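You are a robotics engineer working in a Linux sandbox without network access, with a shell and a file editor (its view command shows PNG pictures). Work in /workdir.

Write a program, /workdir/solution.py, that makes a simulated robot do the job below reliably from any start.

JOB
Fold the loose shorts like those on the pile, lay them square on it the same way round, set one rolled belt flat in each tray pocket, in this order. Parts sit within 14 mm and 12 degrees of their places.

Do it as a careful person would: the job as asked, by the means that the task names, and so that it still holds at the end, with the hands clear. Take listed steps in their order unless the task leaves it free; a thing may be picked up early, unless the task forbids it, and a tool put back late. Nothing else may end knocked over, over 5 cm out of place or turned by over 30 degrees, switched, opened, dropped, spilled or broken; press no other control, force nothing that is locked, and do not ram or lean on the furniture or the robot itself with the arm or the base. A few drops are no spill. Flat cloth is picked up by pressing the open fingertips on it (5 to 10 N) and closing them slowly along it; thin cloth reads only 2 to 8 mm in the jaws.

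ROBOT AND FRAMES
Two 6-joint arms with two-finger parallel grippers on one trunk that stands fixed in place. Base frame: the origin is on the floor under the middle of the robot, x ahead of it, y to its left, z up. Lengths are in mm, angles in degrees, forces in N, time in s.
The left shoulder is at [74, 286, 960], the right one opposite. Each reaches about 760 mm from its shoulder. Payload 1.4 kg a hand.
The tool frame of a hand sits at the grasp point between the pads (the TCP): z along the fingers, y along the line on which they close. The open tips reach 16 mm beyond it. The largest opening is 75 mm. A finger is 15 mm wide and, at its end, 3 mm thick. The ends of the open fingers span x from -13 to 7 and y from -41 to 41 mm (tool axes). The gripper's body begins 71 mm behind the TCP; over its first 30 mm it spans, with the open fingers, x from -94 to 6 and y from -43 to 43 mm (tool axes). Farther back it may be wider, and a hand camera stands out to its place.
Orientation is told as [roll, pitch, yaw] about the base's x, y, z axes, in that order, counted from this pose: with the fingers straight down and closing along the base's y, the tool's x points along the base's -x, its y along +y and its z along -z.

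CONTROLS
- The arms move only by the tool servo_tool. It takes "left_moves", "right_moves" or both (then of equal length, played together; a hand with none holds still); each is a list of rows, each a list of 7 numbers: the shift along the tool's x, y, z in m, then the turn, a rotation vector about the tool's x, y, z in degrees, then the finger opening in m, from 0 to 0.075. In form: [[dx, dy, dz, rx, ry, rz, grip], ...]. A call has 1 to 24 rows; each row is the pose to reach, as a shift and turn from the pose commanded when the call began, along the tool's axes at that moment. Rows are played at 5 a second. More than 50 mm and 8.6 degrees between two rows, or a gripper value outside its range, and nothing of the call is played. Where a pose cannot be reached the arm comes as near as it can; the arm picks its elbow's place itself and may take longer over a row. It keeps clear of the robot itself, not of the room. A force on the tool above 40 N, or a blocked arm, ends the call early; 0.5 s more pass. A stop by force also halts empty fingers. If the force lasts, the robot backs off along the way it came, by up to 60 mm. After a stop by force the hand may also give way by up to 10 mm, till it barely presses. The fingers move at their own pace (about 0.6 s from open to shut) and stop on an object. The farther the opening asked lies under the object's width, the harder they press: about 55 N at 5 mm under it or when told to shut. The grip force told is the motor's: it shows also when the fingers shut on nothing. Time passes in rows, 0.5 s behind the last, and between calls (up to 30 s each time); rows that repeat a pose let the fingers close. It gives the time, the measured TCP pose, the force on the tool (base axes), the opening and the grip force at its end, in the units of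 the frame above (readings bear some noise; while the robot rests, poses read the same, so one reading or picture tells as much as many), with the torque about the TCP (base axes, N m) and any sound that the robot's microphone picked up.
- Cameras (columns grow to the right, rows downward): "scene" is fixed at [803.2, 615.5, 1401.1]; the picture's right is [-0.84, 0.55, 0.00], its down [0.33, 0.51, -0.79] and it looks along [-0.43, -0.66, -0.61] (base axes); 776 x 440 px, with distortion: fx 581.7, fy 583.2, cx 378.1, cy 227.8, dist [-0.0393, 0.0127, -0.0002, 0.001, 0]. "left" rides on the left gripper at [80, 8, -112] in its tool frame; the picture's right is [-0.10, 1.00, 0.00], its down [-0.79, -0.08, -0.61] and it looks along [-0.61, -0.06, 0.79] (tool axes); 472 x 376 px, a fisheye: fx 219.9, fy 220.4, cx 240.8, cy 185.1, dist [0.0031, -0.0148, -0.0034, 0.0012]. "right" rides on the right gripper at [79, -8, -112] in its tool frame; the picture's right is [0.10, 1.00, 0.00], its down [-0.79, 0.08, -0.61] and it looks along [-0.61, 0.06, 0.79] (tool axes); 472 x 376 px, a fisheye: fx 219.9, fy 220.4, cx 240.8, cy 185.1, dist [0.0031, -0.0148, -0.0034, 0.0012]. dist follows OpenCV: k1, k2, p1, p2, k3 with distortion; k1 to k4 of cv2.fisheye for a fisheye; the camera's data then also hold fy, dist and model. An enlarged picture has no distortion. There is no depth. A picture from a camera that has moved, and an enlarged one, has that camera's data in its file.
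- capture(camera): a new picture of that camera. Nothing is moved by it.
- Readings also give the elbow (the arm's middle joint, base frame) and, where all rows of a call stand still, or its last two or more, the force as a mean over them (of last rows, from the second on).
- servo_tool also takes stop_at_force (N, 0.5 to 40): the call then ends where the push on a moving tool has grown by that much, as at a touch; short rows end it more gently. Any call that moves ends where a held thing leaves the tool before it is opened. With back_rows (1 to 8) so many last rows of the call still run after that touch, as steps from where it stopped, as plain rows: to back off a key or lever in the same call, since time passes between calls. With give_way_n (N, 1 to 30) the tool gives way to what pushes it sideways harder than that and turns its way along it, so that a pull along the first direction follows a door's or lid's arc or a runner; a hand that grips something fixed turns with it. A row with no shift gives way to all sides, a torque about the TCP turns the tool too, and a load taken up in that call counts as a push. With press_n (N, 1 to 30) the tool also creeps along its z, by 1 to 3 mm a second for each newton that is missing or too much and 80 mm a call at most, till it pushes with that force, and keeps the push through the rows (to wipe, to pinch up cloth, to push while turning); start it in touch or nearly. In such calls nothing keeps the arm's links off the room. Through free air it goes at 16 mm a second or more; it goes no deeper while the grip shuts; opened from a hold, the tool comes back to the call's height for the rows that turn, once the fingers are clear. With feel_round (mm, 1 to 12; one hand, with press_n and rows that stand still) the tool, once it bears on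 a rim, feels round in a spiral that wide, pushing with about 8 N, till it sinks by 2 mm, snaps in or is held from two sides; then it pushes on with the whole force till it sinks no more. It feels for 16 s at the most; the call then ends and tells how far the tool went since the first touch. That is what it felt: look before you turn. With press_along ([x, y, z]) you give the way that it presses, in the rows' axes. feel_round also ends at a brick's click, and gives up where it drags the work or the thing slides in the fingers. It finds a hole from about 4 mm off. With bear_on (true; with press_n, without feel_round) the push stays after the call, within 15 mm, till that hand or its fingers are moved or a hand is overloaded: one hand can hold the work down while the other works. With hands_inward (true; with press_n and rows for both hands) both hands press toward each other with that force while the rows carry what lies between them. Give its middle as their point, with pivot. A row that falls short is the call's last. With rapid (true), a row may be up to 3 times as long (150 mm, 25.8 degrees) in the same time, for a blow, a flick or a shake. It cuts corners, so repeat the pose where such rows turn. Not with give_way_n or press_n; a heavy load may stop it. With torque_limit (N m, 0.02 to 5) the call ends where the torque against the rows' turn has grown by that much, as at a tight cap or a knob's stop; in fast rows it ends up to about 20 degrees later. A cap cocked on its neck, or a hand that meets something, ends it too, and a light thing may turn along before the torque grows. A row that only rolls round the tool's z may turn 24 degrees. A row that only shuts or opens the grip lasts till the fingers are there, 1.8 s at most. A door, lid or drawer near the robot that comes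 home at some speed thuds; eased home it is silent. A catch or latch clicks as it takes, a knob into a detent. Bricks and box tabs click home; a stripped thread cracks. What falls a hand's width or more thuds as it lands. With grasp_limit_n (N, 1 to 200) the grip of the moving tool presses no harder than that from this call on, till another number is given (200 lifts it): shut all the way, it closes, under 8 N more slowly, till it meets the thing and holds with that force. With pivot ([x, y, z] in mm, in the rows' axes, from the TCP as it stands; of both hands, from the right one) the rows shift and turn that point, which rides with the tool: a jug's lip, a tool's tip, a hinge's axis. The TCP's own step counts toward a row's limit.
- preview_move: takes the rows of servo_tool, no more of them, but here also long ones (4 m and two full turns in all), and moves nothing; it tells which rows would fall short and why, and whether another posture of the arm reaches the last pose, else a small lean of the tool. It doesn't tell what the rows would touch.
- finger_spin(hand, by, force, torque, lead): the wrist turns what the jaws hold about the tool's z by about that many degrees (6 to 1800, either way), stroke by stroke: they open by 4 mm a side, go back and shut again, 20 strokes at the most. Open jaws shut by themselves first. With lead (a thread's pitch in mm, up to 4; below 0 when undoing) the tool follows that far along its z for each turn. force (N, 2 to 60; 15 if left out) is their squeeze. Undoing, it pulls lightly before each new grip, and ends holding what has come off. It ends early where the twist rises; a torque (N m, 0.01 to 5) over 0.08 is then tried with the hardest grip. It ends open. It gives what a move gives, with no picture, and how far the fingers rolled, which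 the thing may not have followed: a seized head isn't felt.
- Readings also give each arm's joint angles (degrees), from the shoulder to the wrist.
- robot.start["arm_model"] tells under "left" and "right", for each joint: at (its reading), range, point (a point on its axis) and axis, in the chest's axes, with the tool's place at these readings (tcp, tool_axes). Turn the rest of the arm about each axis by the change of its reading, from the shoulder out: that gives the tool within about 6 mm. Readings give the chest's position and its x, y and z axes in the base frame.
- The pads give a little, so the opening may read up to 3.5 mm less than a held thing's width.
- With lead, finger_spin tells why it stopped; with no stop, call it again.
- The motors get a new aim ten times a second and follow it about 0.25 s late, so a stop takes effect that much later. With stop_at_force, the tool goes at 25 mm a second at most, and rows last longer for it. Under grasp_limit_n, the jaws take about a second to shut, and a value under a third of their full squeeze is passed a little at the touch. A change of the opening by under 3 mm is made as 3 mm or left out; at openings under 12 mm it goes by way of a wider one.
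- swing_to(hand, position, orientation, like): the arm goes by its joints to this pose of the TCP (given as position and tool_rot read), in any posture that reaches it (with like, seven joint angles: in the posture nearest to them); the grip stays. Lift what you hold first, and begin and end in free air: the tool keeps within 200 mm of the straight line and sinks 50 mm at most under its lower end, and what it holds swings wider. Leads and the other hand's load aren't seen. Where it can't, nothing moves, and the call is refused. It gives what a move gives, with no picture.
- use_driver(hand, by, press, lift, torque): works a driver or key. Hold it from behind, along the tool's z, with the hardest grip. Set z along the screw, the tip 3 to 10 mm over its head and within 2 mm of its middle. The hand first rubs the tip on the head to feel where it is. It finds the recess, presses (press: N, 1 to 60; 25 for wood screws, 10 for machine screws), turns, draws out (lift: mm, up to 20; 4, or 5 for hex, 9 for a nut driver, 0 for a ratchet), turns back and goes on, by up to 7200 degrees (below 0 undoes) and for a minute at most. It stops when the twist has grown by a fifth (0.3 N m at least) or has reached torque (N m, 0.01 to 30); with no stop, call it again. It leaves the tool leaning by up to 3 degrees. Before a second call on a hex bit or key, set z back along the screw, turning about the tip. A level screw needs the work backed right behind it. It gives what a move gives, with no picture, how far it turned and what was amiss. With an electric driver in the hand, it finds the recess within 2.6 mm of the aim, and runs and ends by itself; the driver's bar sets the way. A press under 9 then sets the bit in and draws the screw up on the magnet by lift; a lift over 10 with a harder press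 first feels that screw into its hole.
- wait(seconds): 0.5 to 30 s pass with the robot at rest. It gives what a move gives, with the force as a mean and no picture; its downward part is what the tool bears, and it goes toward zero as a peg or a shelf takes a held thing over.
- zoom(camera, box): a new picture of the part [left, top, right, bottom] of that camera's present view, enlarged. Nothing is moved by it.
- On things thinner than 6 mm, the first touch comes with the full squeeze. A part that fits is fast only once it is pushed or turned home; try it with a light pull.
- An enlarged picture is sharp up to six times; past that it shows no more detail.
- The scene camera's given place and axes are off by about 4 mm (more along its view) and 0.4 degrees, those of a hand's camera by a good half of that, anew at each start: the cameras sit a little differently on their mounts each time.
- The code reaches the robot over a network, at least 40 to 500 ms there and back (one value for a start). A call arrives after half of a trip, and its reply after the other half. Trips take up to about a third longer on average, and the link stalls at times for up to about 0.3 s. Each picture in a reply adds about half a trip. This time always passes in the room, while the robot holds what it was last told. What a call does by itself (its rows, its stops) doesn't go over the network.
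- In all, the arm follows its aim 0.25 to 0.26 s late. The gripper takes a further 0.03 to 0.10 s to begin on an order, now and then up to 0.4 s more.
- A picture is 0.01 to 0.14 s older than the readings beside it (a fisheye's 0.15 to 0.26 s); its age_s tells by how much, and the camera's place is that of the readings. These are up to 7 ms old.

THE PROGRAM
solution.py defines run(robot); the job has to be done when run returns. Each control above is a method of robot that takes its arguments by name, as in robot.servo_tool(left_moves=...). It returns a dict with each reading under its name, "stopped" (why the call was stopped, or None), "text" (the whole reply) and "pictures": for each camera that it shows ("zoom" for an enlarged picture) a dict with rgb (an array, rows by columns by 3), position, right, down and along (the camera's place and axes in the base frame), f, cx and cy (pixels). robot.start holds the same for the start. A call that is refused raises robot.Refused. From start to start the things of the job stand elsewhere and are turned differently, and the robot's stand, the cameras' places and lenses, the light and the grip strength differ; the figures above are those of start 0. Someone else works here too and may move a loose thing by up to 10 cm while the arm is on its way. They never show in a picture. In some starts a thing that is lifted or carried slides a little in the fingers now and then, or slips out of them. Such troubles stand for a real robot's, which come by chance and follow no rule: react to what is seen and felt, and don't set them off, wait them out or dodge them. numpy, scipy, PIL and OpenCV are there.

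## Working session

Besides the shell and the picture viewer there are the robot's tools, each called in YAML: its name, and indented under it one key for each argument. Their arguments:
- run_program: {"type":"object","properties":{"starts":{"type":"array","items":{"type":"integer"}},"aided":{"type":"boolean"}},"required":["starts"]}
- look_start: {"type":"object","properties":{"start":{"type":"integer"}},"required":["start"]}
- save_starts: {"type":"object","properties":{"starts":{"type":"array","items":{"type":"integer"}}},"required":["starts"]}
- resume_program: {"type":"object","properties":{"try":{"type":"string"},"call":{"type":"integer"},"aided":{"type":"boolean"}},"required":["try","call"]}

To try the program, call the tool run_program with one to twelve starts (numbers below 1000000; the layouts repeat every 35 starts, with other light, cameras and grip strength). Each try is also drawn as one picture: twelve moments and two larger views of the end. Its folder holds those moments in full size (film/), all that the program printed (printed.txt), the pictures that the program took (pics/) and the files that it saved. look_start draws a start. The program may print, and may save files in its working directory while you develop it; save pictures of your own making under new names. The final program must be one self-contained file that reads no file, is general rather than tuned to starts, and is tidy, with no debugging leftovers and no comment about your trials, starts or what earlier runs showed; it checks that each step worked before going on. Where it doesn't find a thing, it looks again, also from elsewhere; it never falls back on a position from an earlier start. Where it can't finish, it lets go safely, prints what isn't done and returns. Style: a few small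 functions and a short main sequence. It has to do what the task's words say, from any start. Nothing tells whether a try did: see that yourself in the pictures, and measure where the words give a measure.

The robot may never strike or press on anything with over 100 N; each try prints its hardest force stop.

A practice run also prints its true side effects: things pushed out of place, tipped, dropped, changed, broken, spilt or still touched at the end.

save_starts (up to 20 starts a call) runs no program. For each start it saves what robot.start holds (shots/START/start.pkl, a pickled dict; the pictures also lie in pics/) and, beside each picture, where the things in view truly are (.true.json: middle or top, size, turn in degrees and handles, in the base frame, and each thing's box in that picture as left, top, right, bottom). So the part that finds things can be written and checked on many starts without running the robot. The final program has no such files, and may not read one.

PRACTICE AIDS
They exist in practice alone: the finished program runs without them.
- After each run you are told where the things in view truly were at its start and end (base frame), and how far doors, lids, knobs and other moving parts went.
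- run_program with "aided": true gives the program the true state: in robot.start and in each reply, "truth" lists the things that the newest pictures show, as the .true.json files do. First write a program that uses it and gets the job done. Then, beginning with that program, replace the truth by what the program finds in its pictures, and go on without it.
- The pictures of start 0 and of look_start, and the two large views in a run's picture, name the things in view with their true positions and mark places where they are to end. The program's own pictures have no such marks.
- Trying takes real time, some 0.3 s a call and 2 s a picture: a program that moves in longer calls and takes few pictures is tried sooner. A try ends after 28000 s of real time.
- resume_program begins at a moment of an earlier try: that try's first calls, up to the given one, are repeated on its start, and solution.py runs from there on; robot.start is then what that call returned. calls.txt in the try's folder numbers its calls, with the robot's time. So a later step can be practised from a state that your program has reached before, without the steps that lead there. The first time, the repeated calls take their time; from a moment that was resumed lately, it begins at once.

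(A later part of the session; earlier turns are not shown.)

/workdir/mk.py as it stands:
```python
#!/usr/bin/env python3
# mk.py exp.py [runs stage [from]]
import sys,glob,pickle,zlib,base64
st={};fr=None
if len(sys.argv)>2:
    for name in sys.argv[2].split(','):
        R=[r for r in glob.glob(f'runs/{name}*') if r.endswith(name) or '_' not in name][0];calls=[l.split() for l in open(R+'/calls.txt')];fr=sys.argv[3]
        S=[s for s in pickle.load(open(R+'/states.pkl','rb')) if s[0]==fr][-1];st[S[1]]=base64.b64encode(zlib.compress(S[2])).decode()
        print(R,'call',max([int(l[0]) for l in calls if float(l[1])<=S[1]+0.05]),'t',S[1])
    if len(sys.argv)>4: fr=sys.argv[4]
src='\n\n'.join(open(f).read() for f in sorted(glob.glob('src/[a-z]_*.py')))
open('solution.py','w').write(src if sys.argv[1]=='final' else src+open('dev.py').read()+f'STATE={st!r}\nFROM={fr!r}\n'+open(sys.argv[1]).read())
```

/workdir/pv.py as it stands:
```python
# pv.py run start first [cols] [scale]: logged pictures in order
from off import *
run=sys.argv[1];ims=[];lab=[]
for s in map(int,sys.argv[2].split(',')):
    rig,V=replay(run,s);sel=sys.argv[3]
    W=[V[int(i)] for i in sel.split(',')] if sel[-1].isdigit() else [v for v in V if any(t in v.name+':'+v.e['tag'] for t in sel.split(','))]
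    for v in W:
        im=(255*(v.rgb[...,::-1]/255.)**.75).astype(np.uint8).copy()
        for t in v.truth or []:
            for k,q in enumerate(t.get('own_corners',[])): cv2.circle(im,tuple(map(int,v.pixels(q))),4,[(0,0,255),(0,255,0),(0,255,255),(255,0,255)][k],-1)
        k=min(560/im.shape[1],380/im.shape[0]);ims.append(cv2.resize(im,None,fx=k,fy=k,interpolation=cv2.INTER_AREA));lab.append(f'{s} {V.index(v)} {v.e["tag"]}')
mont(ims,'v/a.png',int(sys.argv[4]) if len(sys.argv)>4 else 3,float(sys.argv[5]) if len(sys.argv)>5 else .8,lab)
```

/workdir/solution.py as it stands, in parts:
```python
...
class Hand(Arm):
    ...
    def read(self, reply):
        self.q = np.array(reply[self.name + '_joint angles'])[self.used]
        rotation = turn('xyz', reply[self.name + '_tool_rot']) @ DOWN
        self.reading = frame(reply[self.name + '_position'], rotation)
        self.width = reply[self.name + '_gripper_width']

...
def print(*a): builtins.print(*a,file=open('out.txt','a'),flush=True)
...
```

run_program:
  starts: [17,12,13,8]
  aided: true

```text
start 17: the program ran to its end; ended at 425 s after 283 calls; force stops 0; side effects: none; picture: runs/107_start17/film.png
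truly, at the start (base frame, mm): blue work shorts middle [416.0, 258.0, 773.0], its own corners (two of the hem, then the upper outer ends) [[371.0, 276.0, 741.0], [363.0, 162.0, 741.0], [468.0, 134.0, 747.0], [510.0, 252.0, 742.0]], the middle of its top edge [434.0, 182.0, 741.0], 18% lying open; orange tray middle [724.0, -49.0, 751.0], turned 15.0 degrees; rolled belt middle [321.0, 72.0, 758.0], turned -80.0 degrees; rolled belt middle [312.0, -195.0, 758.0], turned 72.0 degrees; rolled belt middle [543.0, -31.0, 758.0], turned -60.0 degrees; rolled belt middle [416.0, -244.0, 758.0], turned 104.0 degrees; clip body middle [320.0, -360.0, 759.0], turned -86.0 degrees; clip body middle [405.0, -364.0, 759.0], turned -97.0 degrees; looped wire rope middle [330.0, -665.0, 759.0], turned -90.0 degrees; rope rest middle [330.0, -650.0, 747.0], turned -90.0 degrees; clip body middle [490.0, -368.0, 759.0], turned -81.0 degrees; lot tag middle [565.0, -360.0, 759.0], turned -82.0 degrees
truly, at the end (base frame, mm): blue work shorts middle [493.0, 125.0, 744.0], its own corners (two of the hem, then the upper outer ends) [[265.0, 396.0, 761.0], [264.0, -153.0, 748.0], [719.0, -55.0, 755.0], [719.0, 306.0, 743.0]], the middle of its top edge [721.0, 119.0, 742.0], 92% lying open; orange tray middle [683.0, -259.0, 751.0], turned 0.0 degrees; rolled belt middle [568.0, -478.0, 758.0], turned -153.0 degrees; rolled belt middle [490.0, -277.0, 758.0], turned 53.0 degrees; rolled belt middle [561.0, -561.0, 758.0], turned -117.0 degrees; rolled belt middle [408.0, -292.0, 758.0], turned 96.0 degrees; clip body middle [405.0, -364.0, 759.0], turned -97.0 degrees; clip body middle [320.0, -360.0, 759.0], turned -86.0 degrees; clip body middle [490.0, -368.0, 759.0], turned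 -81.0 degrees; looped wire rope middle [330.0, -665.0, 759.0], turned -90.0 degrees; lot tag middle [565.0, -360.0, 759.0], turned -82.0 degrees; rope rest middle [330.0, -650.0, 747.0], turned -90.0 degrees; folded work shorts middle [533.0, 688.0, 764.0], turned -102.0 degrees; folded work shorts middle [529.0, 686.0, 748.0], turned -104.0 degrees

start 12: the program ran to its end; ended at 418 s after 325 calls; force stops 0; side effects: none; picture: runs/107_start12/film.png
truly, at the start (base frame, mm): blue work shorts middle [535.0, 284.0, 773.0], its own corners (two of the hem, then the upper outer ends) [[490.0, 301.0, 741.0], [485.0, 187.0, 741.0], [592.0, 163.0, 747.0], [629.0, 282.0, 742.0]], the middle of its top edge [555.0, 210.0, 741.0], 18% lying open; orange tray middle [747.0, -97.0, 751.0], turned -113.0 degrees; rolled belt middle [395.0, -151.0, 758.0], turned -91.0 degrees; rolled belt middle [405.0, -302.0, 758.0], turned 138.0 degrees; rolled belt middle [400.0, 39.0, 758.0], turned 73.0 degrees; rolled belt middle [551.0, -195.0, 758.0], turned 5.0 degrees; clip body middle [370.0, -410.0, 759.0], turned -86.0 degrees; clip body middle [455.0, -414.0, 759.0], turned -97.0 degrees; clip body middle [540.0, -418.0, 759.0], turned -81.0 degrees; lot tag middle [615.0, -410.0, 759.0], turned -82.0 degrees
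truly, at the end (base frame, mm): blue work shorts middle [492.0, 124.0, 743.0], its own corners (two of the hem, then the upper outer ends) [[271.0, 406.0, 719.0], [261.0, -119.0, 741.0], [711.0, -57.0, 771.0], [727.0, 298.0, 751.0]], the middle of its top edge [725.0, 105.0, 742.0], 90% lying open; orange tray middle [549.0, -302.0, 751.0], turned -90.0 degrees; rolled belt middle [665.0, -200.0, 758.0], turned -106.0 degrees; rolled belt middle [405.0, -302.0, 758.0], turned 138.0 degrees; rolled belt middle [671.0, -279.0, 758.0], turned 31.0 degrees; rolled belt middle [693.0, -362.0, 758.0], turned -12.0 degrees; clip body middle [370.0, -410.0, 759.0], turned -86.0 degrees; clip body middle [455.0, -414.0, 759.0], turned -97.0 degrees; clip body middle [540.0, -418.0, 759.0], turned -81.0 degrees; looped wire rope middle [380.0, -715.0, 759.0], turned -90.0 degrees; lot tag middle [615.0, -410.0, 759.0], turned -82.0 degrees; rope rest middle [380.0, -700.0, 747.0], turned -90.0 degrees; folded work shorts middle [556.0, 660.0, 764.0], turned -88.0 degrees; folded work shorts middle [549.0, 647.0, 748.0], turned -91.0 degrees

start 13: the program ran to its end; ended at 403 s after 279 calls; force stops 0; side effects: none; picture: runs/107_start13/film.png
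truly, at the start (base frame, mm): blue work shorts middle [450.0, 246.0, 773.0], its own corners (two of the hem, then the upper outer ends) [[408.0, 271.0, 741.0], [383.0, 159.0, 741.0], [483.0, 116.0, 747.0], [542.0, 228.0, 742.0]], the middle of its top edge [456.0, 169.0, 741.0], 18% lying open; orange tray middle [579.0, -93.0, 751.0], turned 10.0 degrees; rolled belt middle [419.0, -195.0, 758.0], turned -61.0 degrees; rolled belt middle [395.0, -308.0, 758.0], turned -45.0 degrees; rolled belt middle [378.0, 27.0, 758.0], turned 177.0 degrees; rolled belt middle [521.0, -307.0, 758.0], turned -119.0 degrees; clip body middle [370.0, -410.0, 759.0], turned -86.0 degrees; clip body middle [455.0, -414.0, 759.0], turned -97.0 degrees; looped wire rope middle [380.0, -715.0, 759.0], turned -90.0 degrees; rope rest middle [380.0, -700.0, 747.0], turned -90.0 degrees; clip body middle [540.0, -418.0, 759.0], turned -81.0 degrees; lot tag middle [615.0, -410.0, 759.0], turned -82.0 degrees
truly, at the end (base frame, mm): blue work shorts middle [488.0, 126.0, 743.0], its own corners (two of the hem, then the upper outer ends) [[259.0, 399.0, 734.0], [261.0, -148.0, 742.0], [713.0, -53.0, 749.0], [717.0, 305.0, 743.0]], the middle of its top edge [716.0, 112.0, 742.0], 90% lying open; orange tray middle [562.0, -299.0, 751.0], turned 0.0 degrees; rolled belt middle [676.0, -198.0, 758.0], turned -68.0 degrees; rolled belt middle [395.0, -308.0, 758.0], turned -45.0 degrees; rolled belt middle [674.0, -281.0, 758.0], turned 141.0 degrees; rolled belt middle [691.0, -362.0, 758.0], turned -124.0 degrees; clip body middle [370.0, -410.0, 759.0], turned -86.0 degrees; clip body middle [455.0, -414.0, 759.0], turned -97.0 degrees; clip body middle [540.0, -418.0, 759.0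], turned -81.0 degrees; looped wire rope middle [380.0, -715.0, 759.0], turned -90.0 degrees; lot tag middle [615.0, -410.0, 759.0], turned -82.0 degrees; rope rest middle [380.0, -700.0, 747.0], turned -90.0 degrees

start 8: the program ran to its end; ended at 424 s after 288 calls; force stops 0; side effects: none; picture: runs/107_start8/film.png
truly, at the start (base frame, mm): blue work shorts middle [517.0, 260.0, 773.0], its own corners (two of the hem, then the upper outer ends) [[471.0, 275.0, 741.0], [473.0, 160.0, 741.0], [580.0, 141.0, 747.0], [611.0, 263.0, 742.0]], the middle of its top edge [541.0, 186.0, 741.0], 18% lying open; orange tray middle [596.0, -174.0, 751.0], turned 155.0 degrees; rolled belt middle [428.0, -244.0, 758.0], turned 82.0 degrees; rolled belt middle [323.0, -264.0, 758.0], turned -14.0 degrees; rolled belt middle [327.0, -2.0, 758.0], turned -37.0 degrees; rolled belt middle [432.0, 82.0, 758.0], turned -152.0 degrees; clip body middle [320.0, -360.0, 759.0], turned -86.0 degrees; clip body middle [405.0, -364.0, 759.0], turned -97.0 degrees; clip body middle [490.0, -368.0, 759.0], turned -81.0 degrees; lot tag middle [565.0, -360.0, 759.0], turned -82.0 degrees
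truly, at the end (base frame, mm): blue work shorts middle [493.0, 122.0, 744.0], its own corners (two of the hem, then the upper outer ends) [[259.0, 395.0, 751.0], [262.0, -159.0, 753.0], [718.0, -58.0, 764.0], [727.0, 301.0, 751.0]], the middle of its top edge [723.0, 108.0, 742.0], 94% lying open; orange tray middle [678.0, -263.0, 751.0], turned 180.0 degrees; rolled belt middle [421.0, -287.0, 758.0], turned 75.0 degrees; rolled belt middle [504.0, -272.0, 758.0], turned -19.0 degrees; rolled belt middle [570.0, -471.0, 758.0], turned -103.0 degrees; rolled belt middle [566.0, -554.0, 758.0], turned 137.0 degrees; clip body middle [320.0, -360.0, 759.0], turned -86.0 degrees; clip body middle [405.0, -364.0, 759.0], turned -97.0 degrees; clip body middle [490.0, -368.0, 759.0], turned -81.0 degrees; looped wire rope middle [330.0, -665.0, 759.0], turned -90.0 degrees; rope rest middle [330.0, -650.0, 747.0], turned -90.0 degrees; lot tag middle [565.0, -360.0, 759.0], turned -82.0 degrees
```

```bash
cd /workdir; for s in 17 12 13 8; do echo "#### $s"; sed -n '/== take_corner/,$p' runs/107_start$s/out.txt | cut -c1-170; done; python3 pv.py 107 17,12,13,8 sight_shorts 4 .6
```

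```text
#### 17
== take_corner t 269.1 real 224
298 pinch ( left [509.8 262.7 740. ] R 36) -> True
      w 2.5 30.2
== spread t 299.6 real 292
311 draw_out ( ) -> None
      w 2.2 30.2
315 find_loose_corner ( ) -> ([384.  26. 740.] 74.4)
334 pinch ( right [387.3  38.4 740. ] R 36) -> True
      w 2.2 2.5
SLIP late 0
351 lay_out ( ) -> None
      w 2.2 0.0
368 draw_out ( ) -> None
      w 2.2 24.9
372 find_loose_corner ( ) -> ([374.  32. 740.] 48.9)
389 pinch ( right [377.8  44.3 740. ] R 36) -> True
      w 2.2 4.5
403 lay_out ( ) -> None
      w 2.2 4.5
== see t 406.0 real 705
424 find_spine ( ) -> ([692.3 120.3 740. ] [326.9 122.  740. ] 1.1)
== end t 423.7 real 721
#### 12
== take_corner t 268.4 real 232
296 pinch ( left [627.6 293.3 740. ] R 36) -> True
      w 2.4 30.1
== spread t 297.7 real 312
309 draw_out ( ) -> None
      w 2.4 30.1
313 find_loose_corner ( ) -> ([378.  16. 740.] 99.8)
329 pinch ( right [381.1  28.5 740. ] R 36) -> True
      w 2.4 3.8
SLIP late 1
350 lay_out ( ) -> None
      w 2.4 0.0
367 draw_out ( ) -> None
      w 2.4 25.1
371 find_loose_corner ( ) -> ([384.   0. 740.] 44.2)
385 pinch ( right [386.5  12.6 740. ] R 36) -> True
      w 2.4 3.1
398 lay_out ( ) -> None
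      w 2.4 3.1
== see t 401.7 real 747
416 find_spine ( ) -> ([694.  115.4 740. ] [328. 122. 740.] 0.4)
== end t 416.4 real 758
#### 13
== take_corner t 251.4 real 206
279 pinch ( left [544.2 236.4 740. ] R 36) -> True
      w 2.3 30.2
== spread t 280.9 real 261
292 draw_out ( ) -> None
      w 2.3 30.2
296 find_loose_corner ( ) -> ([378.  38. 740.] 50.9)
311 pinch ( right [381.9  50.3 740. ] R 36) -> True
      w 2.3 3.8
SLIP late 0
328 lay_out ( ) -> None
      w 2.3 0.0
345 draw_out ( ) -> None
      w 2.3 24.9
348 find_loose_corner ( ) -> ([366.  36. 740.] 61.6)
368 pinch ( right [369.9  48.3 740. ] R 36) -> True
      w 2.3 3.5
381 lay_out ( ) -> None
      w 2.6 3.5
== see t 384.8 real 652
402 find_spine ( ) -> ([688.2 120.8 740. ] [328. 125. 740.] 0.8)
== end t 401.5 real 666
#### 8
== take_corner t 259.6 real 220
293 pinch ( left [609.3 272.9 740. ] R 36) -> True
      w 3.1 30.4
== spread t 294.3 real 293
306 draw_out ( ) -> None
      w 3.1 30.4
310 find_loose_corner ( ) -> ([380.  24. 740.] 94.3)
330 pinch ( right [383.3  36.4 740. ] R 36) -> True
      w 2.8 4.7
SLIP late 1
353 lay_out ( ) -> None
      w 3.1 0.0
370 draw_out ( ) -> None
      w 2.8 25.1
374 find_loose_corner ( ) -> ([380.  -6. 740.] 100.0)
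   !! 384.9 servo_tool stopped in row 5 (right hand): the held thing left the tool; the commanded pose is now the measured one []
389 pinch ( right [382.4   6.6 740. ] R 36) -> True
      w 2.8 3.4
403 lay_out ( ) -> None
      w 3.1 3.4
== see t 405.6 real 666
422 find_spine ( ) -> ([692.1 111.6 740. ] [329.9 117.  740. ] 0.6)
== end t 422.4 real 680
```

View /workdir/v/a.png

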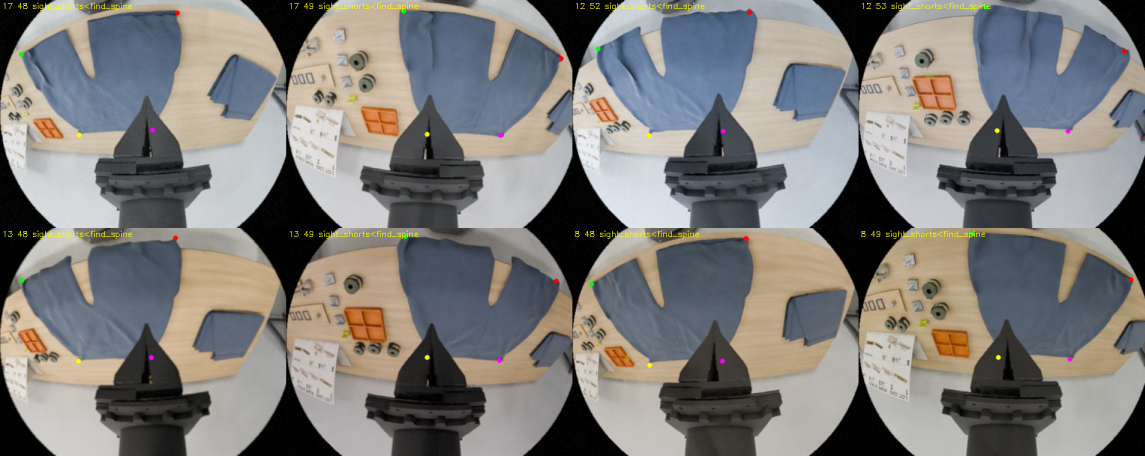

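```bash
cd /workdir && ./mk.py final && cp solution.py final_108.py && cp -r src src_108 && diff final_106.py final_108.py; awk 'length>120' solution.py; head -30 solution.py; grep -n "  # \|^ *# [a-zA-Z]" solution.py | cut -c1-170; grep -n "print(\|open(" solution.py; python3 - <<'E'
import ast,re
s=open('/workdir/solution.py').read();t=ast.parse(s)
names=[n.name for n in ast.walk(t) if isinstance(n,(ast.FunctionDef,ast.ClassDef))]+[x.id for n in t.body if isinstance(n,ast.Assign) for y in n.targets for x in ast.walk(y) if isinstance(x,ast.Name)]+[a.asname or a.name for n in t.body if isinstance(n,(ast.Import,ast.ImportFrom)) for a in n.names]
print('unused:',[n for n in names if len(re.findall(r'\b'+n+r'\b',s))<2])
E
```

```text
1263,1264c1263,1264
<     for _ in range(TRIES):
<         if pinch(rig, hand, point, rotation, opening) and hand.width > least:
---
>     for share in (1, 1, 1, 0.85):
>         if pinch(rig, hand, point, rotation, opening) and hand.width > share * least:
1388c1388
<     """Both hands lift the shorts by the waist, draw them forward over the table's edge and let go."""
---
>     """Both hands lift the shorts by the waist and draw them forward over the table's edge."""
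1404c1404,1415
<     check_hold(*rig.hands)
---
> 
> 
> def spread(rig, world):
>     """Spread the shorts out and let go. If the second corner slips out of the fingers, it is caught anew."""
>     for _ in range(TRIES):
>         draw_out(rig, world)
>         catch_corner(rig, world)
>         lay_out(rig, world)
>         if holds(rig.right) or not holds(rig.left):
>             break
>         rise(rig, rig.right, 120, opening=25)
>         rig.rest(rig.right)
1434c1445
<     pinch_through(rig, right, gap - 7 * way(heading + 90), rotation, 72, 2.5)
---
>     pinch_through(rig, right, gap - 7 * way(heading + 90), rotation, 72, 3.05)
1704c1715
< FOLDING = [take_corner, draw_out, catch_corner, lay_out, take_spine, fold_along, take_middle, fold_across]
---
> FOLDING = [take_corner, spread, take_spine, fold_along, take_middle, fold_across]
"""Fold the shorts, lay them on the pile, then set one belt in each tray pocket.

Lengths are in mm, angles in degrees and forces in N, all in the base frame.
"""
from itertools import product

import cv2
import numpy as np
from scipy.interpolate import CubicSpline
from scipy.optimize import least_squares, linear_sum_assignment
from scipy.spatial.transform import Rotation

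TABLE = 740.0
UP = np.array([0.0, 0.0, 1.0])
DOWN = np.diag([-1.0, 1.0, -1.0])
TIP = 16.0  # from the TCP to the fingertips
CAMERA = np.array([80, 0, -112])  # in the tool frame


class Trouble(Exception):
    """A step that could not be done."""


# ---------------------------------------------------------------- geometry

def turn(axis, angle):
    return Rotation.from_euler(axis, angle, degrees=True).as_matrix()


def spin(vector):
16:TIP = 16.0  # from the TCP to the fingertips
17:CAMERA = np.array([80, 0, -112])  # in the tool frame
77:    STIFFNESS = np.radians([80, 80, 80, 10, 10, 10])  # N m per degree
91:        self.errors = np.zeros(15)  # joint offsets, joint sag per N m, shift of the whole arm
638:SEAM = np.array([[30, 215], [-100, 245], [-180, 278], [-330, 325], [-480, 325]])  # from the waist's middle, with room
639:GRIPPER = list(product((0, -32, -63, -94), (-58, 58), [-85]))  # the open gripper's body, in the tool frame
640:REACHES = (655, 690)  # from an arm's base to a belt: with ease, and at most
645:    edge = free = None  # the x of the table's near edge; where on BENCH it is free
646:    belts = tray = home = None  # the belts' tops; the tray's (middle, heading) now and at first
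647:    blocked = ()  # the poses that a hand could not come down on
648:    heap = pile = pile_area = pile_outline = None  # the loose shorts and the pile
649:    waist = spine = half = packet = tow = None  # what each step of the folding leaves for the next
938:        if hand.width < 46:  # held by its faces, it is only turned, to be taken across its rim the next time
959:    on_wall = goal[2] > BELT_TOP and over_tray(world, index)  # it comes flat only on the table
960:    by_stand = belt[0] < 240 and rig.right.radius(goal) > 430  # no grip there suits a far goal
1094:SIGHT = np.array([-0.61, 0.0, 0.79])  # where a hand's camera looks, in the tool frame
1095:WAIST = 364  # between the hands when they hold the waist's corners
1322:    for height in (0, 3, 6):  # a fingertip that sticks on the table comes free higher up
1493:        limits = {rig.left: (least,), rig.right: (least, most)}  # an open edge that reads thick is only bunched up
1633:        # the packet lags less behind its corner when it is turned right or towed far
1641:            lead = 0.35 * (inset - 38)  # held farther from its corner, the packet turns farther than it seems to
1703:        print(f'Not done: {goal} ({trouble}).')
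1711:        print('Not done: putting the tray back (the shorts lie on its place).')
unused: []
```

run_program:
  starts: [315,319,320,322,325,326,329,332,334,341,345,347]

```text
start 315: the program ran to its end; ended at 713 s after 480 calls; force stops 0; side effects: none; picture: runs/108_start315/film.png
truly, at the start (base frame, mm): blue work shorts middle [502.0, 260.0, 773.0], its own corners (two of the hem, then the upper outer ends) [[454.0, 252.0, 741.0], [507.0, 150.0, 741.0], [611.0, 182.0, 747.0], [585.0, 304.0, 742.0]], the middle of its top edge [557.0, 205.0, 741.0], 18% lying open; orange tray middle [664.0, -195.0, 751.0], turned 157.0 degrees; rolled belt middle [431.0, -27.0, 758.0], turned 160.0 degrees; rolled belt middle [360.0, -319.0, 758.0], turned 90.0 degrees; rolled belt middle [483.0, -180.0, 758.0], turned -83.0 degrees; rolled belt middle [498.0, -279.0, 758.0], turned -80.0 degrees; clip body middle [370.0, -410.0, 759.0], turned -86.0 degrees; clip body middle [455.0, -414.0, 759.0], turned -97.0 degrees; clip body middle [540.0, -418.0, 759.0], turned -81.0 degrees; lot tag middle [615.0, -410.0, 759.0], turned -82.0 degrees
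truly, at the end (base frame, mm): blue work shorts middle [495.0, 599.0, 783.0], its own corners (two of the hem, then the upper outer ends) [[572.0, 435.0, 780.0], [520.0, 413.0, 784.0], [622.0, 536.0, 788.0], [597.0, 549.0, 776.0]], the middle of its top edge [649.0, 700.0, 778.0], 31% lying open; orange tray middle [661.0, -191.0, 751.0], turned 157.0 degrees; rolled belt middle [708.0, -168.0, 762.0], turned 138.0 degrees; rolled belt middle [612.0, -212.0, 762.0], turned 103.0 degrees; rolled belt middle [640.0, -141.0, 762.0], turned -83.0 degrees; rolled belt middle [675.0, -240.0, 762.0], turned -76.0 degrees; clip body middle [370.0, -410.0, 759.0], turned -86.0 degrees; clip body middle [455.0, -414.0, 759.0], turned -97.0 degrees; clip body middle [540.0, -418.0, 759.0], turned -81.0 degrees; folded work shorts middle [502.0, 572.0, 764.0], turned -95.0 degrees; looped wire rope middle [380.0, -715.0, 759.0], turned -90.0 degrees; lot tag middle [615.0, -410.0, 759.0], turned -82.0 degrees; rope rest middle [380.0, -700.0, 747.0], turned -90.0 degrees

start 319: the program ran to its end; ended at 978 s after 553 calls; force stops 0; side effects: none; picture: runs/108_start319/film.png
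truly, at the start (base frame, mm): blue work shorts middle [482.0, 461.0, 773.0], its own corners (two of the hem, then the upper outer ends) [[434.0, 459.0, 741.0], [472.0, 351.0, 741.0], [580.0, 368.0, 747.0], [570.0, 494.0, 742.0]], the middle of its top edge [529.0, 399.0, 741.0], 18% lying open; orange tray middle [530.0, 102.0, 751.0], turned -158.0 degrees; rolled belt middle [285.0, 20.0, 758.0], turned -75.0 degrees; rolled belt middle [454.0, -127.0, 758.0], turned 79.0 degrees; rolled belt middle [346.0, 235.0, 758.0], turned 89.0 degrees; rolled belt middle [377.0, 70.0, 758.0], turned 173.0 degrees; clip body middle [270.0, -210.0, 759.0], turned -86.0 degrees; clip body middle [355.0, -214.0, 759.0], turned -97.0 degrees; clip body middle [440.0, -218.0, 759.0], turned -81.0 degrees; lot tag middle [515.0, -210.0, 759.0], turned -82.0 degrees
truly, at the end (base frame, mm): blue work shorts middle [485.0, 849.0, 782.0], its own corners (two of the hem, then the upper outer ends) [[557.0, 708.0, 783.0], [532.0, 683.0, 784.0], [625.0, 804.0, 800.0], [637.0, 803.0, 788.0]], the middle of its top edge [637.0, 967.0, 780.0], 31% lying open; orange tray middle [530.0, 103.0, 751.0], turned -157.0 degrees; rolled belt middle [509.0, 56.0, 762.0], turned -93.0 degrees; rolled belt middle [484.0, 124.0, 762.0], turned 100.0 degrees; rolled belt middle [551.0, 150.0, 762.0], turned 69.0 degrees; rolled belt middle [575.0, 81.0, 762.0], turned 158.0 degrees; looped wire rope middle [280.0, -515.0, 759.0], turned -90.0 degrees; rope rest middle [280.0, -500.0, 747.0], turned -90.0 degrees; leaflet middle [689.0, -500.0, 873.0], turned -90.0 degrees; clip body middle [440.0, -218.0, 759.0], turned -81.0 degrees; clip body middle [355.0, -214.0, 759.0], turned -97.0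 degrees; lot tag middle [515.0, -210.0, 759.0], turned -82.0 degrees; clip body middle [270.0, -210.0, 759.0], turned -86.0 degrees

start 320: the program ran to its end; ended at 720 s after 480 calls; force stops 0; side effects: none; picture: runs/108_start320/film.png
truly, at the start (base frame, mm): blue work shorts middle [489.0, 44.0, 773.0], its own corners (two of the hem, then the upper outer ends) [[443.0, 60.0, 741.0], [441.0, -54.0, 741.0], [548.0, -76.0, 747.0], [583.0, 44.0, 742.0]], the middle of its top edge [511.0, -30.0, 741.0], 18% lying open; orange tray middle [680.0, -356.0, 751.0], turned -85.0 degrees; rolled belt middle [352.0, -369.0, 758.0], turned -151.0 degrees; rolled belt middle [323.0, -481.0, 758.0], turned -66.0 degrees; rolled belt middle [530.0, -169.0, 758.0], turned -95.0 degrees; rolled belt middle [359.0, -256.0, 758.0], turned -165.0 degrees; clip body middle [320.0, -560.0, 759.0], turned -86.0 degrees; clip body middle [405.0, -564.0, 759.0], turned -97.0 degrees; clip body middle [490.0, -568.0, 759.0], turned -81.0 degrees; lot tag middle [565.0, -560.0, 759.0], turned -82.0 degrees
truly, at the end (base frame, mm): blue work shorts middle [516.0, 444.0, 785.0], its own corners (two of the hem, then the upper outer ends) [[570.0, 296.0, 794.0], [552.0, 262.0, 771.0], [640.0, 402.0, 821.0], [628.0, 383.0, 785.0]], the middle of its top edge [666.0, 538.0, 780.0], 31% lying open; orange tray middle [678.0, -355.0, 751.0], turned -86.0 degrees; rolled belt middle [639.0, -395.0, 762.0], turned -143.0 degrees; rolled belt middle [640.0, -321.0, 762.0], turned -19.0 degrees; rolled belt middle [707.0, -315.0, 762.0], turned -112.0 degrees; rolled belt middle [712.0, -387.0, 762.0], turned 177.0 degrees; clip body middle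 [320.0, -560.0, 759.0], turned -86.0 degrees; clip body middle [405.0, -564.0, 759.0], turned -97.0 degrees; clip body middle [490.0, -568.0, 759.0], turned -81.0 degrees; folded work shorts middle [532.0, 429.0, 764.0], turned -93.0 degrees; lot tag middle [565.0, -560.0, 759.0], turned -82.0 degrees

start 322: the program ran to its end; ended at 701 s after 533 calls; force stops 0; side effects: none; picture: runs/108_start322/film.png
truly, at the start (base frame, mm): blue work shorts middle [488.0, 158.0, 773.0], its own corners (two of the hem, then the upper outer ends) [[441.0, 169.0, 741.0], [451.0, 54.0, 741.0], [560.0, 44.0, 747.0], [581.0, 168.0, 742.0]], the middle of its top edge [518.0, 86.0, 741.0], 18% lying open; orange tray middle [680.0, -228.0, 751.0], turned 126.0 degrees; rolled belt middle [377.0, -166.0, 758.0], turned -28.0 degrees; rolled belt middle [342.0, -361.0, 758.0], turned -56.0 degrees; rolled belt middle [575.0, -41.0, 758.0], turned 134.0 degrees; rolled belt middle [510.0, -334.0, 758.0], turned -78.0 degrees; clip body middle [320.0, -460.0, 759.0], turned -86.0 degrees; clip body middle [405.0, -464.0, 759.0], turned -97.0 degrees; clip body middle [490.0, -468.0, 759.0], turned -81.0 degrees
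truly, at the end (base frame, mm): blue work shorts middle [463.0, 605.0, 784.0], its own corners (two of the hem, then the upper outer ends) [[570.0, 455.0, 776.0], [523.0, 429.0, 782.0], [598.0, 588.0, 821.0], [587.0, 574.0, 776.0]], the middle of its top edge [593.0, 744.0, 783.0], 31% lying open; orange tray middle [676.0, -228.0, 751.0], turned 125.0 degrees; rolled belt middle [684.0, -177.0, 762.0], turned -38.0 degrees; rolled belt middle [666.0, -279.0, 762.0], turned -44.0 degrees; rolled belt middle [727.0, -233.0, 762.0], turned 111.0 degrees; rolled belt middle [624.0, -218.0, 762.0], turned -70.0 degrees; clip body middle [320.0, -460.0, 759.0], turned -86.0 degrees; clip body middle [405.0, -464.0, 759.0], turned -97.0 degrees; clip body middle [490.0, -468.0, 759.0], turned -81.0 degrees; folded work shorts middle [486.0, 584.0, 764.0], turned -81.0 degrees; lot tag middle [565.0, -460.0, 759.0], turned -82.0 degrees; looped wire rope middle [330.0, -765.0, 759.0], turned -90.0 degrees

start 325: the program ran to its end; ended at 679 s after 498 calls; force stops 0; side effects: none; picture: runs/108_start325/film.png
truly, at the start (base frame, mm): blue work shorts middle [437.0, 167.0, 773.0], its own corners (two of the hem, then the upper outer ends) [[389.0, 164.0, 741.0], [433.0, 58.0, 741.0], [539.0, 80.0, 747.0], [523.0, 205.0, 742.0]], the middle of its top edge [487.0, 108.0, 741.0], 18% lying open; orange tray middle [614.0, -135.0, 751.0], turned -95.0 degrees; rolled belt middle [306.0, 24.0, 758.0], turned -107.0 degrees; rolled belt middle [260.0, -297.0, 758.0], turned 46.0 degrees; rolled belt middle [292.0, -119.0, 758.0], turned 105.0 degrees; rolled belt middle [464.0, -262.0, 758.0], turned -137.0 degrees; clip body middle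 [270.0, -410.0, 759.0], turned -86.0 degrees; clip body middle [355.0, -414.0, 759.0], turned -97.0 degrees; clip body middle [440.0, -418.0, 759.0], turned -81.0 degrees; lot tag middle [515.0, -410.0, 759.0], turned -82.0 degrees
truly, at the end (base frame, mm): blue work shorts middle [496.0, 704.0, 783.0], its own corners (two of the hem, then the upper outer ends) [[561.0, 549.0, 779.0], [535.0, 527.0, 782.0], [619.0, 670.0, 825.0], [637.0, 641.0, 794.0]], the middle of its top edge [660.0, 816.0, 777.0], 31% lying open; orange tray middle [611.0, -132.0, 751.0], turned -95.0 degrees; rolled belt middle [652.0, -101.0, 762.0], turned -142.0 degrees; rolled belt middle [571.0, -163.0, 762.0], turned 145.0 degrees; rolled belt middle [577.0, -94.0, 762.0], turned 88.0 degrees; rolled belt middle [641.0, -174.0, 762.0], turned -130.0 degrees; clip body middle [355.0, -414.0, 759.0], turned -97.0 degrees; clip body middle [440.0, -418.0, 759.0], turned -81.0 degrees; clip body middle [270.0, -410.0, 759.0], turned -86.0 degrees; lot tag middle [515.0, -410.0, 759.0], turned -82.0 degrees; looped wire rope middle [280.0, -715.0, 759.0], turned -90.0 degrees; folded work shorts middle [518.0, 679.0, 764.0], turned -91.0 degrees; folded work shorts middle [510.0, 668.0, 748.0], turned -94.0 degrees; rope rest middle [280.0, -700.0, 747.0], turned -90.0 degrees

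start 326: the program ran to its end; ended at 686 s after 520 calls; force stops 0; side effects: none; picture: runs/108_start326/film.png
truly, at the start (base frame, mm): blue work shorts middle [479.0, 314.0, 773.0], its own corners (two of the hem, then the upper outer ends) [[432.0, 324.0, 741.0], [443.0, 210.0, 741.0], [551.0, 201.0, 747.0], [572.0, 325.0, 742.0]], the middle of its top edge [509.0, 242.0, 741.0], 18% lying open; orange tray middle [674.0, 34.0, 751.0], turned 38.0 degrees; rolled belt middle [409.0, -151.0, 758.0], turned 107.0 degrees; rolled belt middle [336.0, -44.0, 758.0], turned 172.0 degrees; rolled belt middle [543.0, -214.0, 758.0], turned -138.0 degrees; rolled belt middle [355.0, -257.0, 758.0], turned 41.0 degrees; clip body middle [320.0, -360.0, 759.0], turned -86.0 degrees; clip body middle [405.0, -364.0, 759.0], turned -97.0 degrees; clip body middle [490.0, -368.0, 759.0], turned -81.0 degrees; lot tag middle [565.0, -360.0, 759.0], turned -82.0 degrees
truly, at the end (base frame, mm): blue work shorts middle [465.0, 690.0, 783.0], its own corners (two of the hem, then the upper outer ends) [[584.0, 560.0, 781.0], [549.0, 521.0, 786.0], [601.0, 675.0, 800.0], [579.0, 674.0, 777.0]], the middle of its top edge [568.0, 840.0, 781.0], 31% lying open; orange tray middle [668.0, 31.0, 751.0], turned 37.0 degrees; rolled belt middle [713.0, 23.0, 762.0], turned 109.0 degrees; rolled belt middle [672.0, 83.0, 762.0], turned 161.0 degrees; rolled belt middle [661.0, -22.0, 762.0], turned -124.0 degrees; rolled belt middle [612.0, 37.0, 762.0], turned 64.0 degrees; clip body middle [405.0, -364.0, 759.0], turned -97.0 degrees; clip body middle [320.0, -360.0, 759.0], turned -86.0 degrees; clip body middle [490.0, -368.0, 759.0],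 turned -81.0 degrees; looped wire rope middle [330.0, -665.0, 759.0], turned -90.0 degrees; lot tag middle [565.0, -360.0, 759.0], turned -82.0 degrees; folded work shorts middle [478.0, 658.0, 764.0], turned -81.0 degrees; rope rest middle [330.0, -650.0, 747.0], turned -90.0 degrees; folded work shorts middle [474.0, 650.0, 748.0], turned -84.0 degrees

start 329: the program ran to its end; ended at 712 s after 527 calls; force stops 3, the hardest at 40 N; side effects: none; picture: runs/108_start329/film.png
truly, at the start (base frame, mm): blue work shorts middle [492.0, 488.0, 773.0], its own corners (two of the hem, then the upper outer ends) [[444.0, 482.0, 741.0], [493.0, 378.0, 741.0], [598.0, 406.0, 747.0], [576.0, 529.0, 742.0]], the middle of its top edge [544.0, 431.0, 741.0], 18% lying open; orange tray middle [658.0, 125.0, 751.0], turned -70.0 degrees; rolled belt middle [300.0, 254.0, 758.0], turned 9.0 degrees; rolled belt middle [263.0, -30.0, 758.0], turned 149.0 degrees; rolled belt middle [369.0, 88.0, 758.0], turned -110.0 degrees; rolled belt middle [509.0, -71.0, 758.0], turned -16.0 degrees; looped wire rope middle [280.0, -465.0, 759.0], turned -90.0 degrees; rope rest middle [280.0, -450.0, 747.0], turned -90.0 degrees; clip body middle [355.0, -164.0, 759.0], turned -97.0 degrees; clip body middle [270.0, -160.0, 759.0], turned -86.0 degrees; clip body middle [440.0, -168.0, 759.0], turned -81.0 degrees; lot tag middle [515.0, -160.0, 759.0], turned -82.0 degrees; leaflet middle [689.0, -450.0, 873.0], turned -90.0 degrees; clip saddle middle [275.0, -730.0, 744.0], turned -96.0 degrees; clip saddle middle [360.0, -730.0, 744.0], turned -85.0 degrees; clip saddle middle [445.0, -730.0, 744.0], turned -93.0 degrees
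truly, at the end (base frame, mm): blue work shorts middle [392.0, 929.0, 783.0], its own corners (two of the hem, then the upper outer ends) [[416.0, 749.0, 761.0], [397.0, 754.0, 760.0], [529.0, 890.0, 816.0], [542.0, 859.0, 785.0]], the middle of its top edge [559.0, 1036.0, 771.0], 30% lying open; orange tray middle [649.0, 127.0, 751.0], turned -70.0 degrees; rolled belt middle [675.0, 174.0, 762.0], turned -16.0 degrees; rolled belt middle [630.0, 81.0, 762.0], turned 132.0 degrees; rolled belt middle [603.0, 149.0, 762.0], turned -118.0 degrees; rolled belt middle [698.0, 105.0, 762.0], turned -11.0 degrees; looped wire rope middle [280.0, -465.0, 759.0], turned -90.0 degrees; rope rest middle [280.0, -450.0, 747.0], turned -90.0 degrees; leaflet middle [693.0, -466.0, 873.0], turned -90.0 degrees; clip body middle [355.0, -164.0, 759.0], turned -97.0 degrees; clip saddle middle [360.0, -730.0, 744.0], turned -85.0 degrees; clip body middle [440.0, -168.0, 759.0], turned -81.0 degrees; clip body middle [270.0, -160.0, 759.0], turned -86.0 degrees; clip saddle middle [275.0, -730.0, 744.0], turned -96.0 degrees; clip saddle middle [445.0, -730.0, 744.0], turned -93.0 degrees
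Not done: folding and stacking the shorts (the shorts do not lie square on the pile).

start 332: the program ran to its end; ended at 709 s after 533 calls; force stops 0; side effects: none; picture: runs/108_start332/film.png
truly, at the start (base frame, mm): blue work shorts middle [416.0, 258.0, 773.0], its own corners (two of the hem, then the upper outer ends) [[371.0, 276.0, 741.0], [363.0, 162.0, 741.0], [468.0, 134.0, 747.0], [510.0, 252.0, 742.0]], the middle of its top edge [434.0, 182.0, 741.0], 18% lying open; orange tray middle [724.0, -49.0, 751.0], turned 15.0 degrees; rolled belt middle [321.0, 72.0, 758.0], turned -80.0 degrees; rolled belt middle [312.0, -195.0, 758.0], turned 72.0 degrees; rolled belt middle [543.0, -31.0, 758.0], turned -60.0 degrees; rolled belt middle [416.0, -244.0, 758.0], turned 104.0 degrees; clip body middle [320.0, -360.0, 759.0], turned -86.0 degrees; clip body middle [405.0, -364.0, 759.0], turned -97.0 degrees; clip body middle [490.0, -368.0, 759.0], turned -81.0 degrees; lot tag middle [565.0, -360.0, 759.0], turned -82.0 degrees
truly, at the end (base frame, mm): blue work shorts middle [530.0, 721.0, 784.0], its own corners (two of the hem, then the upper outer ends) [[586.0, 566.0, 792.0], [543.0, 528.0, 786.0], [655.0, 654.0, 797.0], [635.0, 670.0, 776.0]], the middle of its top edge [687.0, 820.0, 779.0], 31% lying open; orange tray middle [719.0, -45.0, 751.0], turned 15.0 degrees; rolled belt middle [763.0, -68.0, 762.0], turned -116.0 degrees; rolled belt middle [689.0, -86.0, 762.0], turned 61.0 degrees; rolled belt middle [746.0, 2.0, 762.0], turned -64.0 degrees; rolled belt middle [676.0, -14.0, 762.0], turned 121.0 degrees; clip body middle [405.0, -364.0, 759.0], turned -97.0 degrees; clip body middle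 [320.0, -360.0, 759.0], turned -86.0 degrees; clip body middle [490.0, -368.0, 759.0], turned -81.0 degrees; looped wire rope middle [330.0, -665.0, 759.0], turned -90.0 degrees; lot tag middle [565.0, -360.0, 759.0], turned -82.0 degrees; rope rest middle [330.0, -650.0, 747.0], turned -90.0 degrees; folded work shorts middle [533.0, 688.0, 764.0], turned -102.0 degrees

start 334: the program ran to its end; ended at 670 s after 448 calls; force stops 0; side effects: none; picture: runs/108_start334/film.png
truly, at the start (base frame, mm): blue work shorts middle [412.0, 277.0, 773.0], its own corners (two of the hem, then the upper outer ends) [[364.0, 281.0, 741.0], [392.0, 169.0, 741.0], [500.0, 176.0, 747.0], [503.0, 301.0, 742.0]], the middle of its top edge [452.0, 211.0, 741.0], 18% lying open; orange tray middle [605.0, -24.0, 751.0], turned 45.0 degrees; rolled belt middle [336.0, -3.0, 758.0], turned -141.0 degrees; rolled belt middle [253.0, -312.0, 758.0], turned -19.0 degrees; rolled belt middle [403.0, -312.0, 758.0], turned 44.0 degrees; rolled belt middle [306.0, -187.0, 758.0], turned -95.0 degrees; clip body middle [270.0, -410.0, 759.0], turned -86.0 degrees; clip body middle [355.0, -414.0, 759.0], turned -97.0 degrees; clip body middle [440.0, -418.0, 759.0], turned -81.0 degrees; lot tag middle [515.0, -410.0, 759.0], turned -82.0 degrees
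truly, at the end (base frame, mm): blue work shorts middle [484.0, 636.0, 783.0], its own corners (two of the hem, then the upper outer ends) [[589.0, 490.0, 778.0], [557.0, 466.0, 781.0], [620.0, 618.0, 809.0], [628.0, 603.0, 790.0]], the middle of its top edge [609.0, 782.0, 775.0], 31% lying open; orange tray middle [607.0, -20.0, 751.0], turned 46.0 degrees; rolled belt middle [662.0, -19.0, 762.0], turned -162.0 degrees; rolled belt middle [556.0, -22.0, 762.0], turned 103.0 degrees; rolled belt middle [608.0, -75.0, 762.0], turned 68.0 degrees; rolled belt middle [607.0, 33.0, 762.0], turned -89.0 degrees; clip body middle [355.0, -414.0, 759.0], turned -97.0 degrees; clip body middle [440.0, -418.0, 759.0], turned -81.0 degrees; clip body middle [270.0, -410.0, 759.0], turned -86.0 degrees; lot tag middle [515.0, -410.0, 759.0], turned -82.0 degrees; folded work shorts middle [510.0, 621.0, 764.0], turned -80.0 degrees; folded work shorts middle [507.0, 614.0, 748.0], turned -82.0 degrees; looped wire rope middle [280.0, -715.0, 759.0], turned -90.0 degrees; rope rest middle [280.0, -700.0, 747.0], turned -90.0 degrees

start 341: the program ran to its end; ended at 729 s after 525 calls; force stops 0; side effects: none; picture: runs/108_start341/film.png
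truly, at the start (base frame, mm): blue work shorts middle [386.0, 301.0, 773.0], its own corners (two of the hem, then the upper outer ends) [[339.0, 311.0, 741.0], [351.0, 197.0, 741.0], [460.0, 188.0, 747.0], [479.0, 312.0, 742.0]], the middle of its top edge [417.0, 230.0, 741.0], 18% lying open; orange tray middle [506.0, -256.0, 751.0], turned -172.0 degrees; rolled belt middle [602.0, -121.0, 758.0], turned 91.0 degrees; rolled belt middle [361.0, -302.0, 758.0], turned -130.0 degrees; rolled belt middle [277.0, 46.0, 758.0], turned -60.0 degrees; rolled belt middle [420.0, -67.0, 758.0], turned 40.0 degrees; clip body middle [270.0, -410.0, 759.0], turned -86.0 degrees; clip body middle [355.0, -414.0, 759.0], turned -97.0 degrees; looped wire rope middle [280.0, -715.0, 759.0], turned -90.0 degrees; clip body middle [440.0, -418.0, 759.0], turned -81.0 degrees; rope rest middle [280.0, -700.0, 747.0], turned -90.0 degrees; lot tag middle [515.0, -410.0, 759.0], turned -82.0 degrees
truly, at the end (base frame, mm): blue work shorts middle [493.0, 645.0, 784.0], its own corners (two of the hem, then the upper outer ends) [[556.0, 485.0, 775.0], [509.0, 462.0, 785.0], [613.0, 567.0, 815.0], [594.0, 580.0, 776.0]], the middle of its top edge [656.0, 725.0, 778.0], 30% lying open; orange tray middle [510.0, -253.0, 751.0], turned -172.0 degrees; rolled belt middle [479.0, -296.0, 762.0], turned 73.0 degrees; rolled belt middle [467.0, -223.0, 762.0], turned -119.0 degrees; rolled belt middle [539.0, -210.0, 762.0], turned -110.0 degrees; rolled belt middle [547.0, -282.0, 762.0], turned 2.0 degrees; clip body middle [355.0, -414.0, 759.0], turned -97.0 degrees; clip body middle [440.0, -418.0, 759.0], turned -81.0 degrees; clip body middle [270.0, -410.0, 759.0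], turned -86.0 degrees; lot tag middle [515.0, -410.0, 759.0], turned -82.0 degrees; folded work shorts middle [499.0, 618.0, 764.0], turned -102.0 degrees; looped wire rope middle [280.0, -715.0, 759.0], turned -90.0 degrees; rope rest middle [280.0, -700.0, 747.0], turned -90.0 degrees

start 345: the program ran to its end; ended at 779 s after 538 calls; force stops 0; side effects: none; picture: runs/108_start345/film.png
truly, at the start (base frame, mm): blue work shorts middle [477.0, 528.0, 773.0], its own corners (two of the hem, then the upper outer ends) [[429.0, 537.0, 741.0], [444.0, 423.0, 741.0], [552.0, 416.0, 747.0], [570.0, 541.0, 742.0]], the middle of its top edge [509.0, 457.0, 741.0], 18% lying open; orange tray middle [703.0, 32.0, 751.0], turned -54.0 degrees; rolled belt middle [357.0, -5.0, 758.0], turned 134.0 degrees; rolled belt middle [500.0, -77.0, 758.0], turned 36.0 degrees; rolled belt middle [539.0, 293.0, 758.0], turned -92.0 degrees; rolled belt middle [503.0, 212.0, 758.0], turned 11.0 degrees; looped wire rope middle [380.0, -465.0, 759.0], turned -90.0 degrees; rope rest middle [380.0, -450.0, 747.0], turned -90.0 degrees; clip body middle [370.0, -160.0, 759.0], turned -86.0 degrees; clip body middle [455.0, -164.0, 759.0], turned -97.0 degrees; clip body middle [540.0, -168.0, 759.0], turned -81.0 degrees; clip saddle middle [375.0, -730.0, 744.0], turned -96.0 degrees; clip saddle middle [460.0, -730.0, 744.0], turned -85.0 degrees; lot tag middle [615.0, -160.0, 759.0], turned -82.0 degrees
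truly, at the end (base frame, mm): blue work shorts middle [493.0, 863.0, 784.0], its own corners (two of the hem, then the upper outer ends) [[574.0, 697.0, 772.0], [515.0, 687.0, 771.0], [624.0, 795.0, 803.0], [579.0, 806.0, 776.0]], the middle of its top edge [651.0, 963.0, 776.0], 30% lying open; orange tray middle [700.0, 29.0, 751.0], turned -55.0 degrees; rolled belt middle [649.0, 41.0, 762.0], turned 118.0 degrees; rolled belt middle [691.0, -20.0, 762.0], turned 30.0 degrees; rolled belt middle [748.0, 22.0, 762.0], turned -153.0 degrees; rolled belt middle [706.0, 82.0, 762.0], turned -9.0 degrees; looped wire rope middle [380.0, -465.0, 759.0], turned -90.0 degrees; rope rest middle [380.0, -450.0, 747.0], turned -90.0 degrees; clip body middle [370.0, -160.0, 759.0], turned -86.0 degrees; clip saddle middle [375.0, -730.0, 744.0], turned -96.0 degrees; clip body middle [455.0, -164.0, 759.0], turned -97.0 degrees

start 347: the program ran to its end; ended at 900 s after 642 calls; force stops 0; side effects: none; picture: runs/108_start347/film.png
truly, at the start (base frame, mm): blue work shorts middle [541.0, 312.0, 773.0], its own corners (two of the hem, then the upper outer ends) [[497.0, 331.0, 741.0], [486.0, 217.0, 741.0], [590.0, 187.0, 747.0], [635.0, 304.0, 742.0]], the middle of its top edge [557.0, 236.0, 741.0], 18% lying open; orange tray middle [609.0, 56.0, 751.0], turned -57.0 degrees; rolled belt middle [388.0, -31.0, 758.0], turned -26.0 degrees; rolled belt middle [322.0, -139.0, 758.0], turned 160.0 degrees; rolled belt middle [574.0, -252.0, 758.0], turned -96.0 degrees; rolled belt middle [500.0, -153.0, 758.0], turned -117.0 degrees; clip body middle [320.0, -360.0, 759.0], turned -86.0 degrees; clip body middle [405.0, -364.0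, 759.0], turned -97.0 degrees; looped wire rope middle [330.0, -665.0, 759.0], turned -90.0 degrees; rope rest middle [330.0, -650.0, 747.0], turned -90.0 degrees; clip body middle [490.0, -368.0, 759.0], turned -81.0 degrees; lot tag middle [565.0, -360.0, 759.0], turned -82.0 degrees
truly, at the end (base frame, mm): blue work shorts middle [532.0, 696.0, 782.0], its own corners (two of the hem, then the upper outer ends) [[555.0, 547.0, 797.0], [529.0, 503.0, 773.0], [656.0, 607.0, 793.0], [648.0, 630.0, 777.0]], the middle of its top edge [704.0, 774.0, 780.0], 32% lying open; orange tray middle [608.0, 55.0, 751.0], turned -58.0 degrees; rolled belt middle [658.0, 42.0, 762.0], turned -38.0 degrees; rolled belt middle [596.0, 5.0, 762.0], turned 143.0 degrees; rolled belt middle [558.0, 69.0, 762.0], turned -65.0 degrees; rolled belt middle [623.0, 108.0, 762.0], turned 150.0 degrees; clip body middle [405.0, -364.0, 759.0], turned -97.0 degrees; clip body middle [320.0, -360.0, 759.0], turned -86.0 degrees; clip body middle [490.0, -368.0, 759.0], turned -81.0 degrees; looped wire rope middle [330.0, -665.0, 759.0], turned -90.0 degrees; lot tag middle [565.0, -360.0, 759.0], turned -82.0 degrees; rope rest middle [330.0, -650.0, 747.0], turned -90.0 degrees; folded work shorts middle [535.0, 675.0, 764.0], turned -107.0 degrees; folded work shorts middle [534.0, 676.0, 748.0], turned -110.0 degrees
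```

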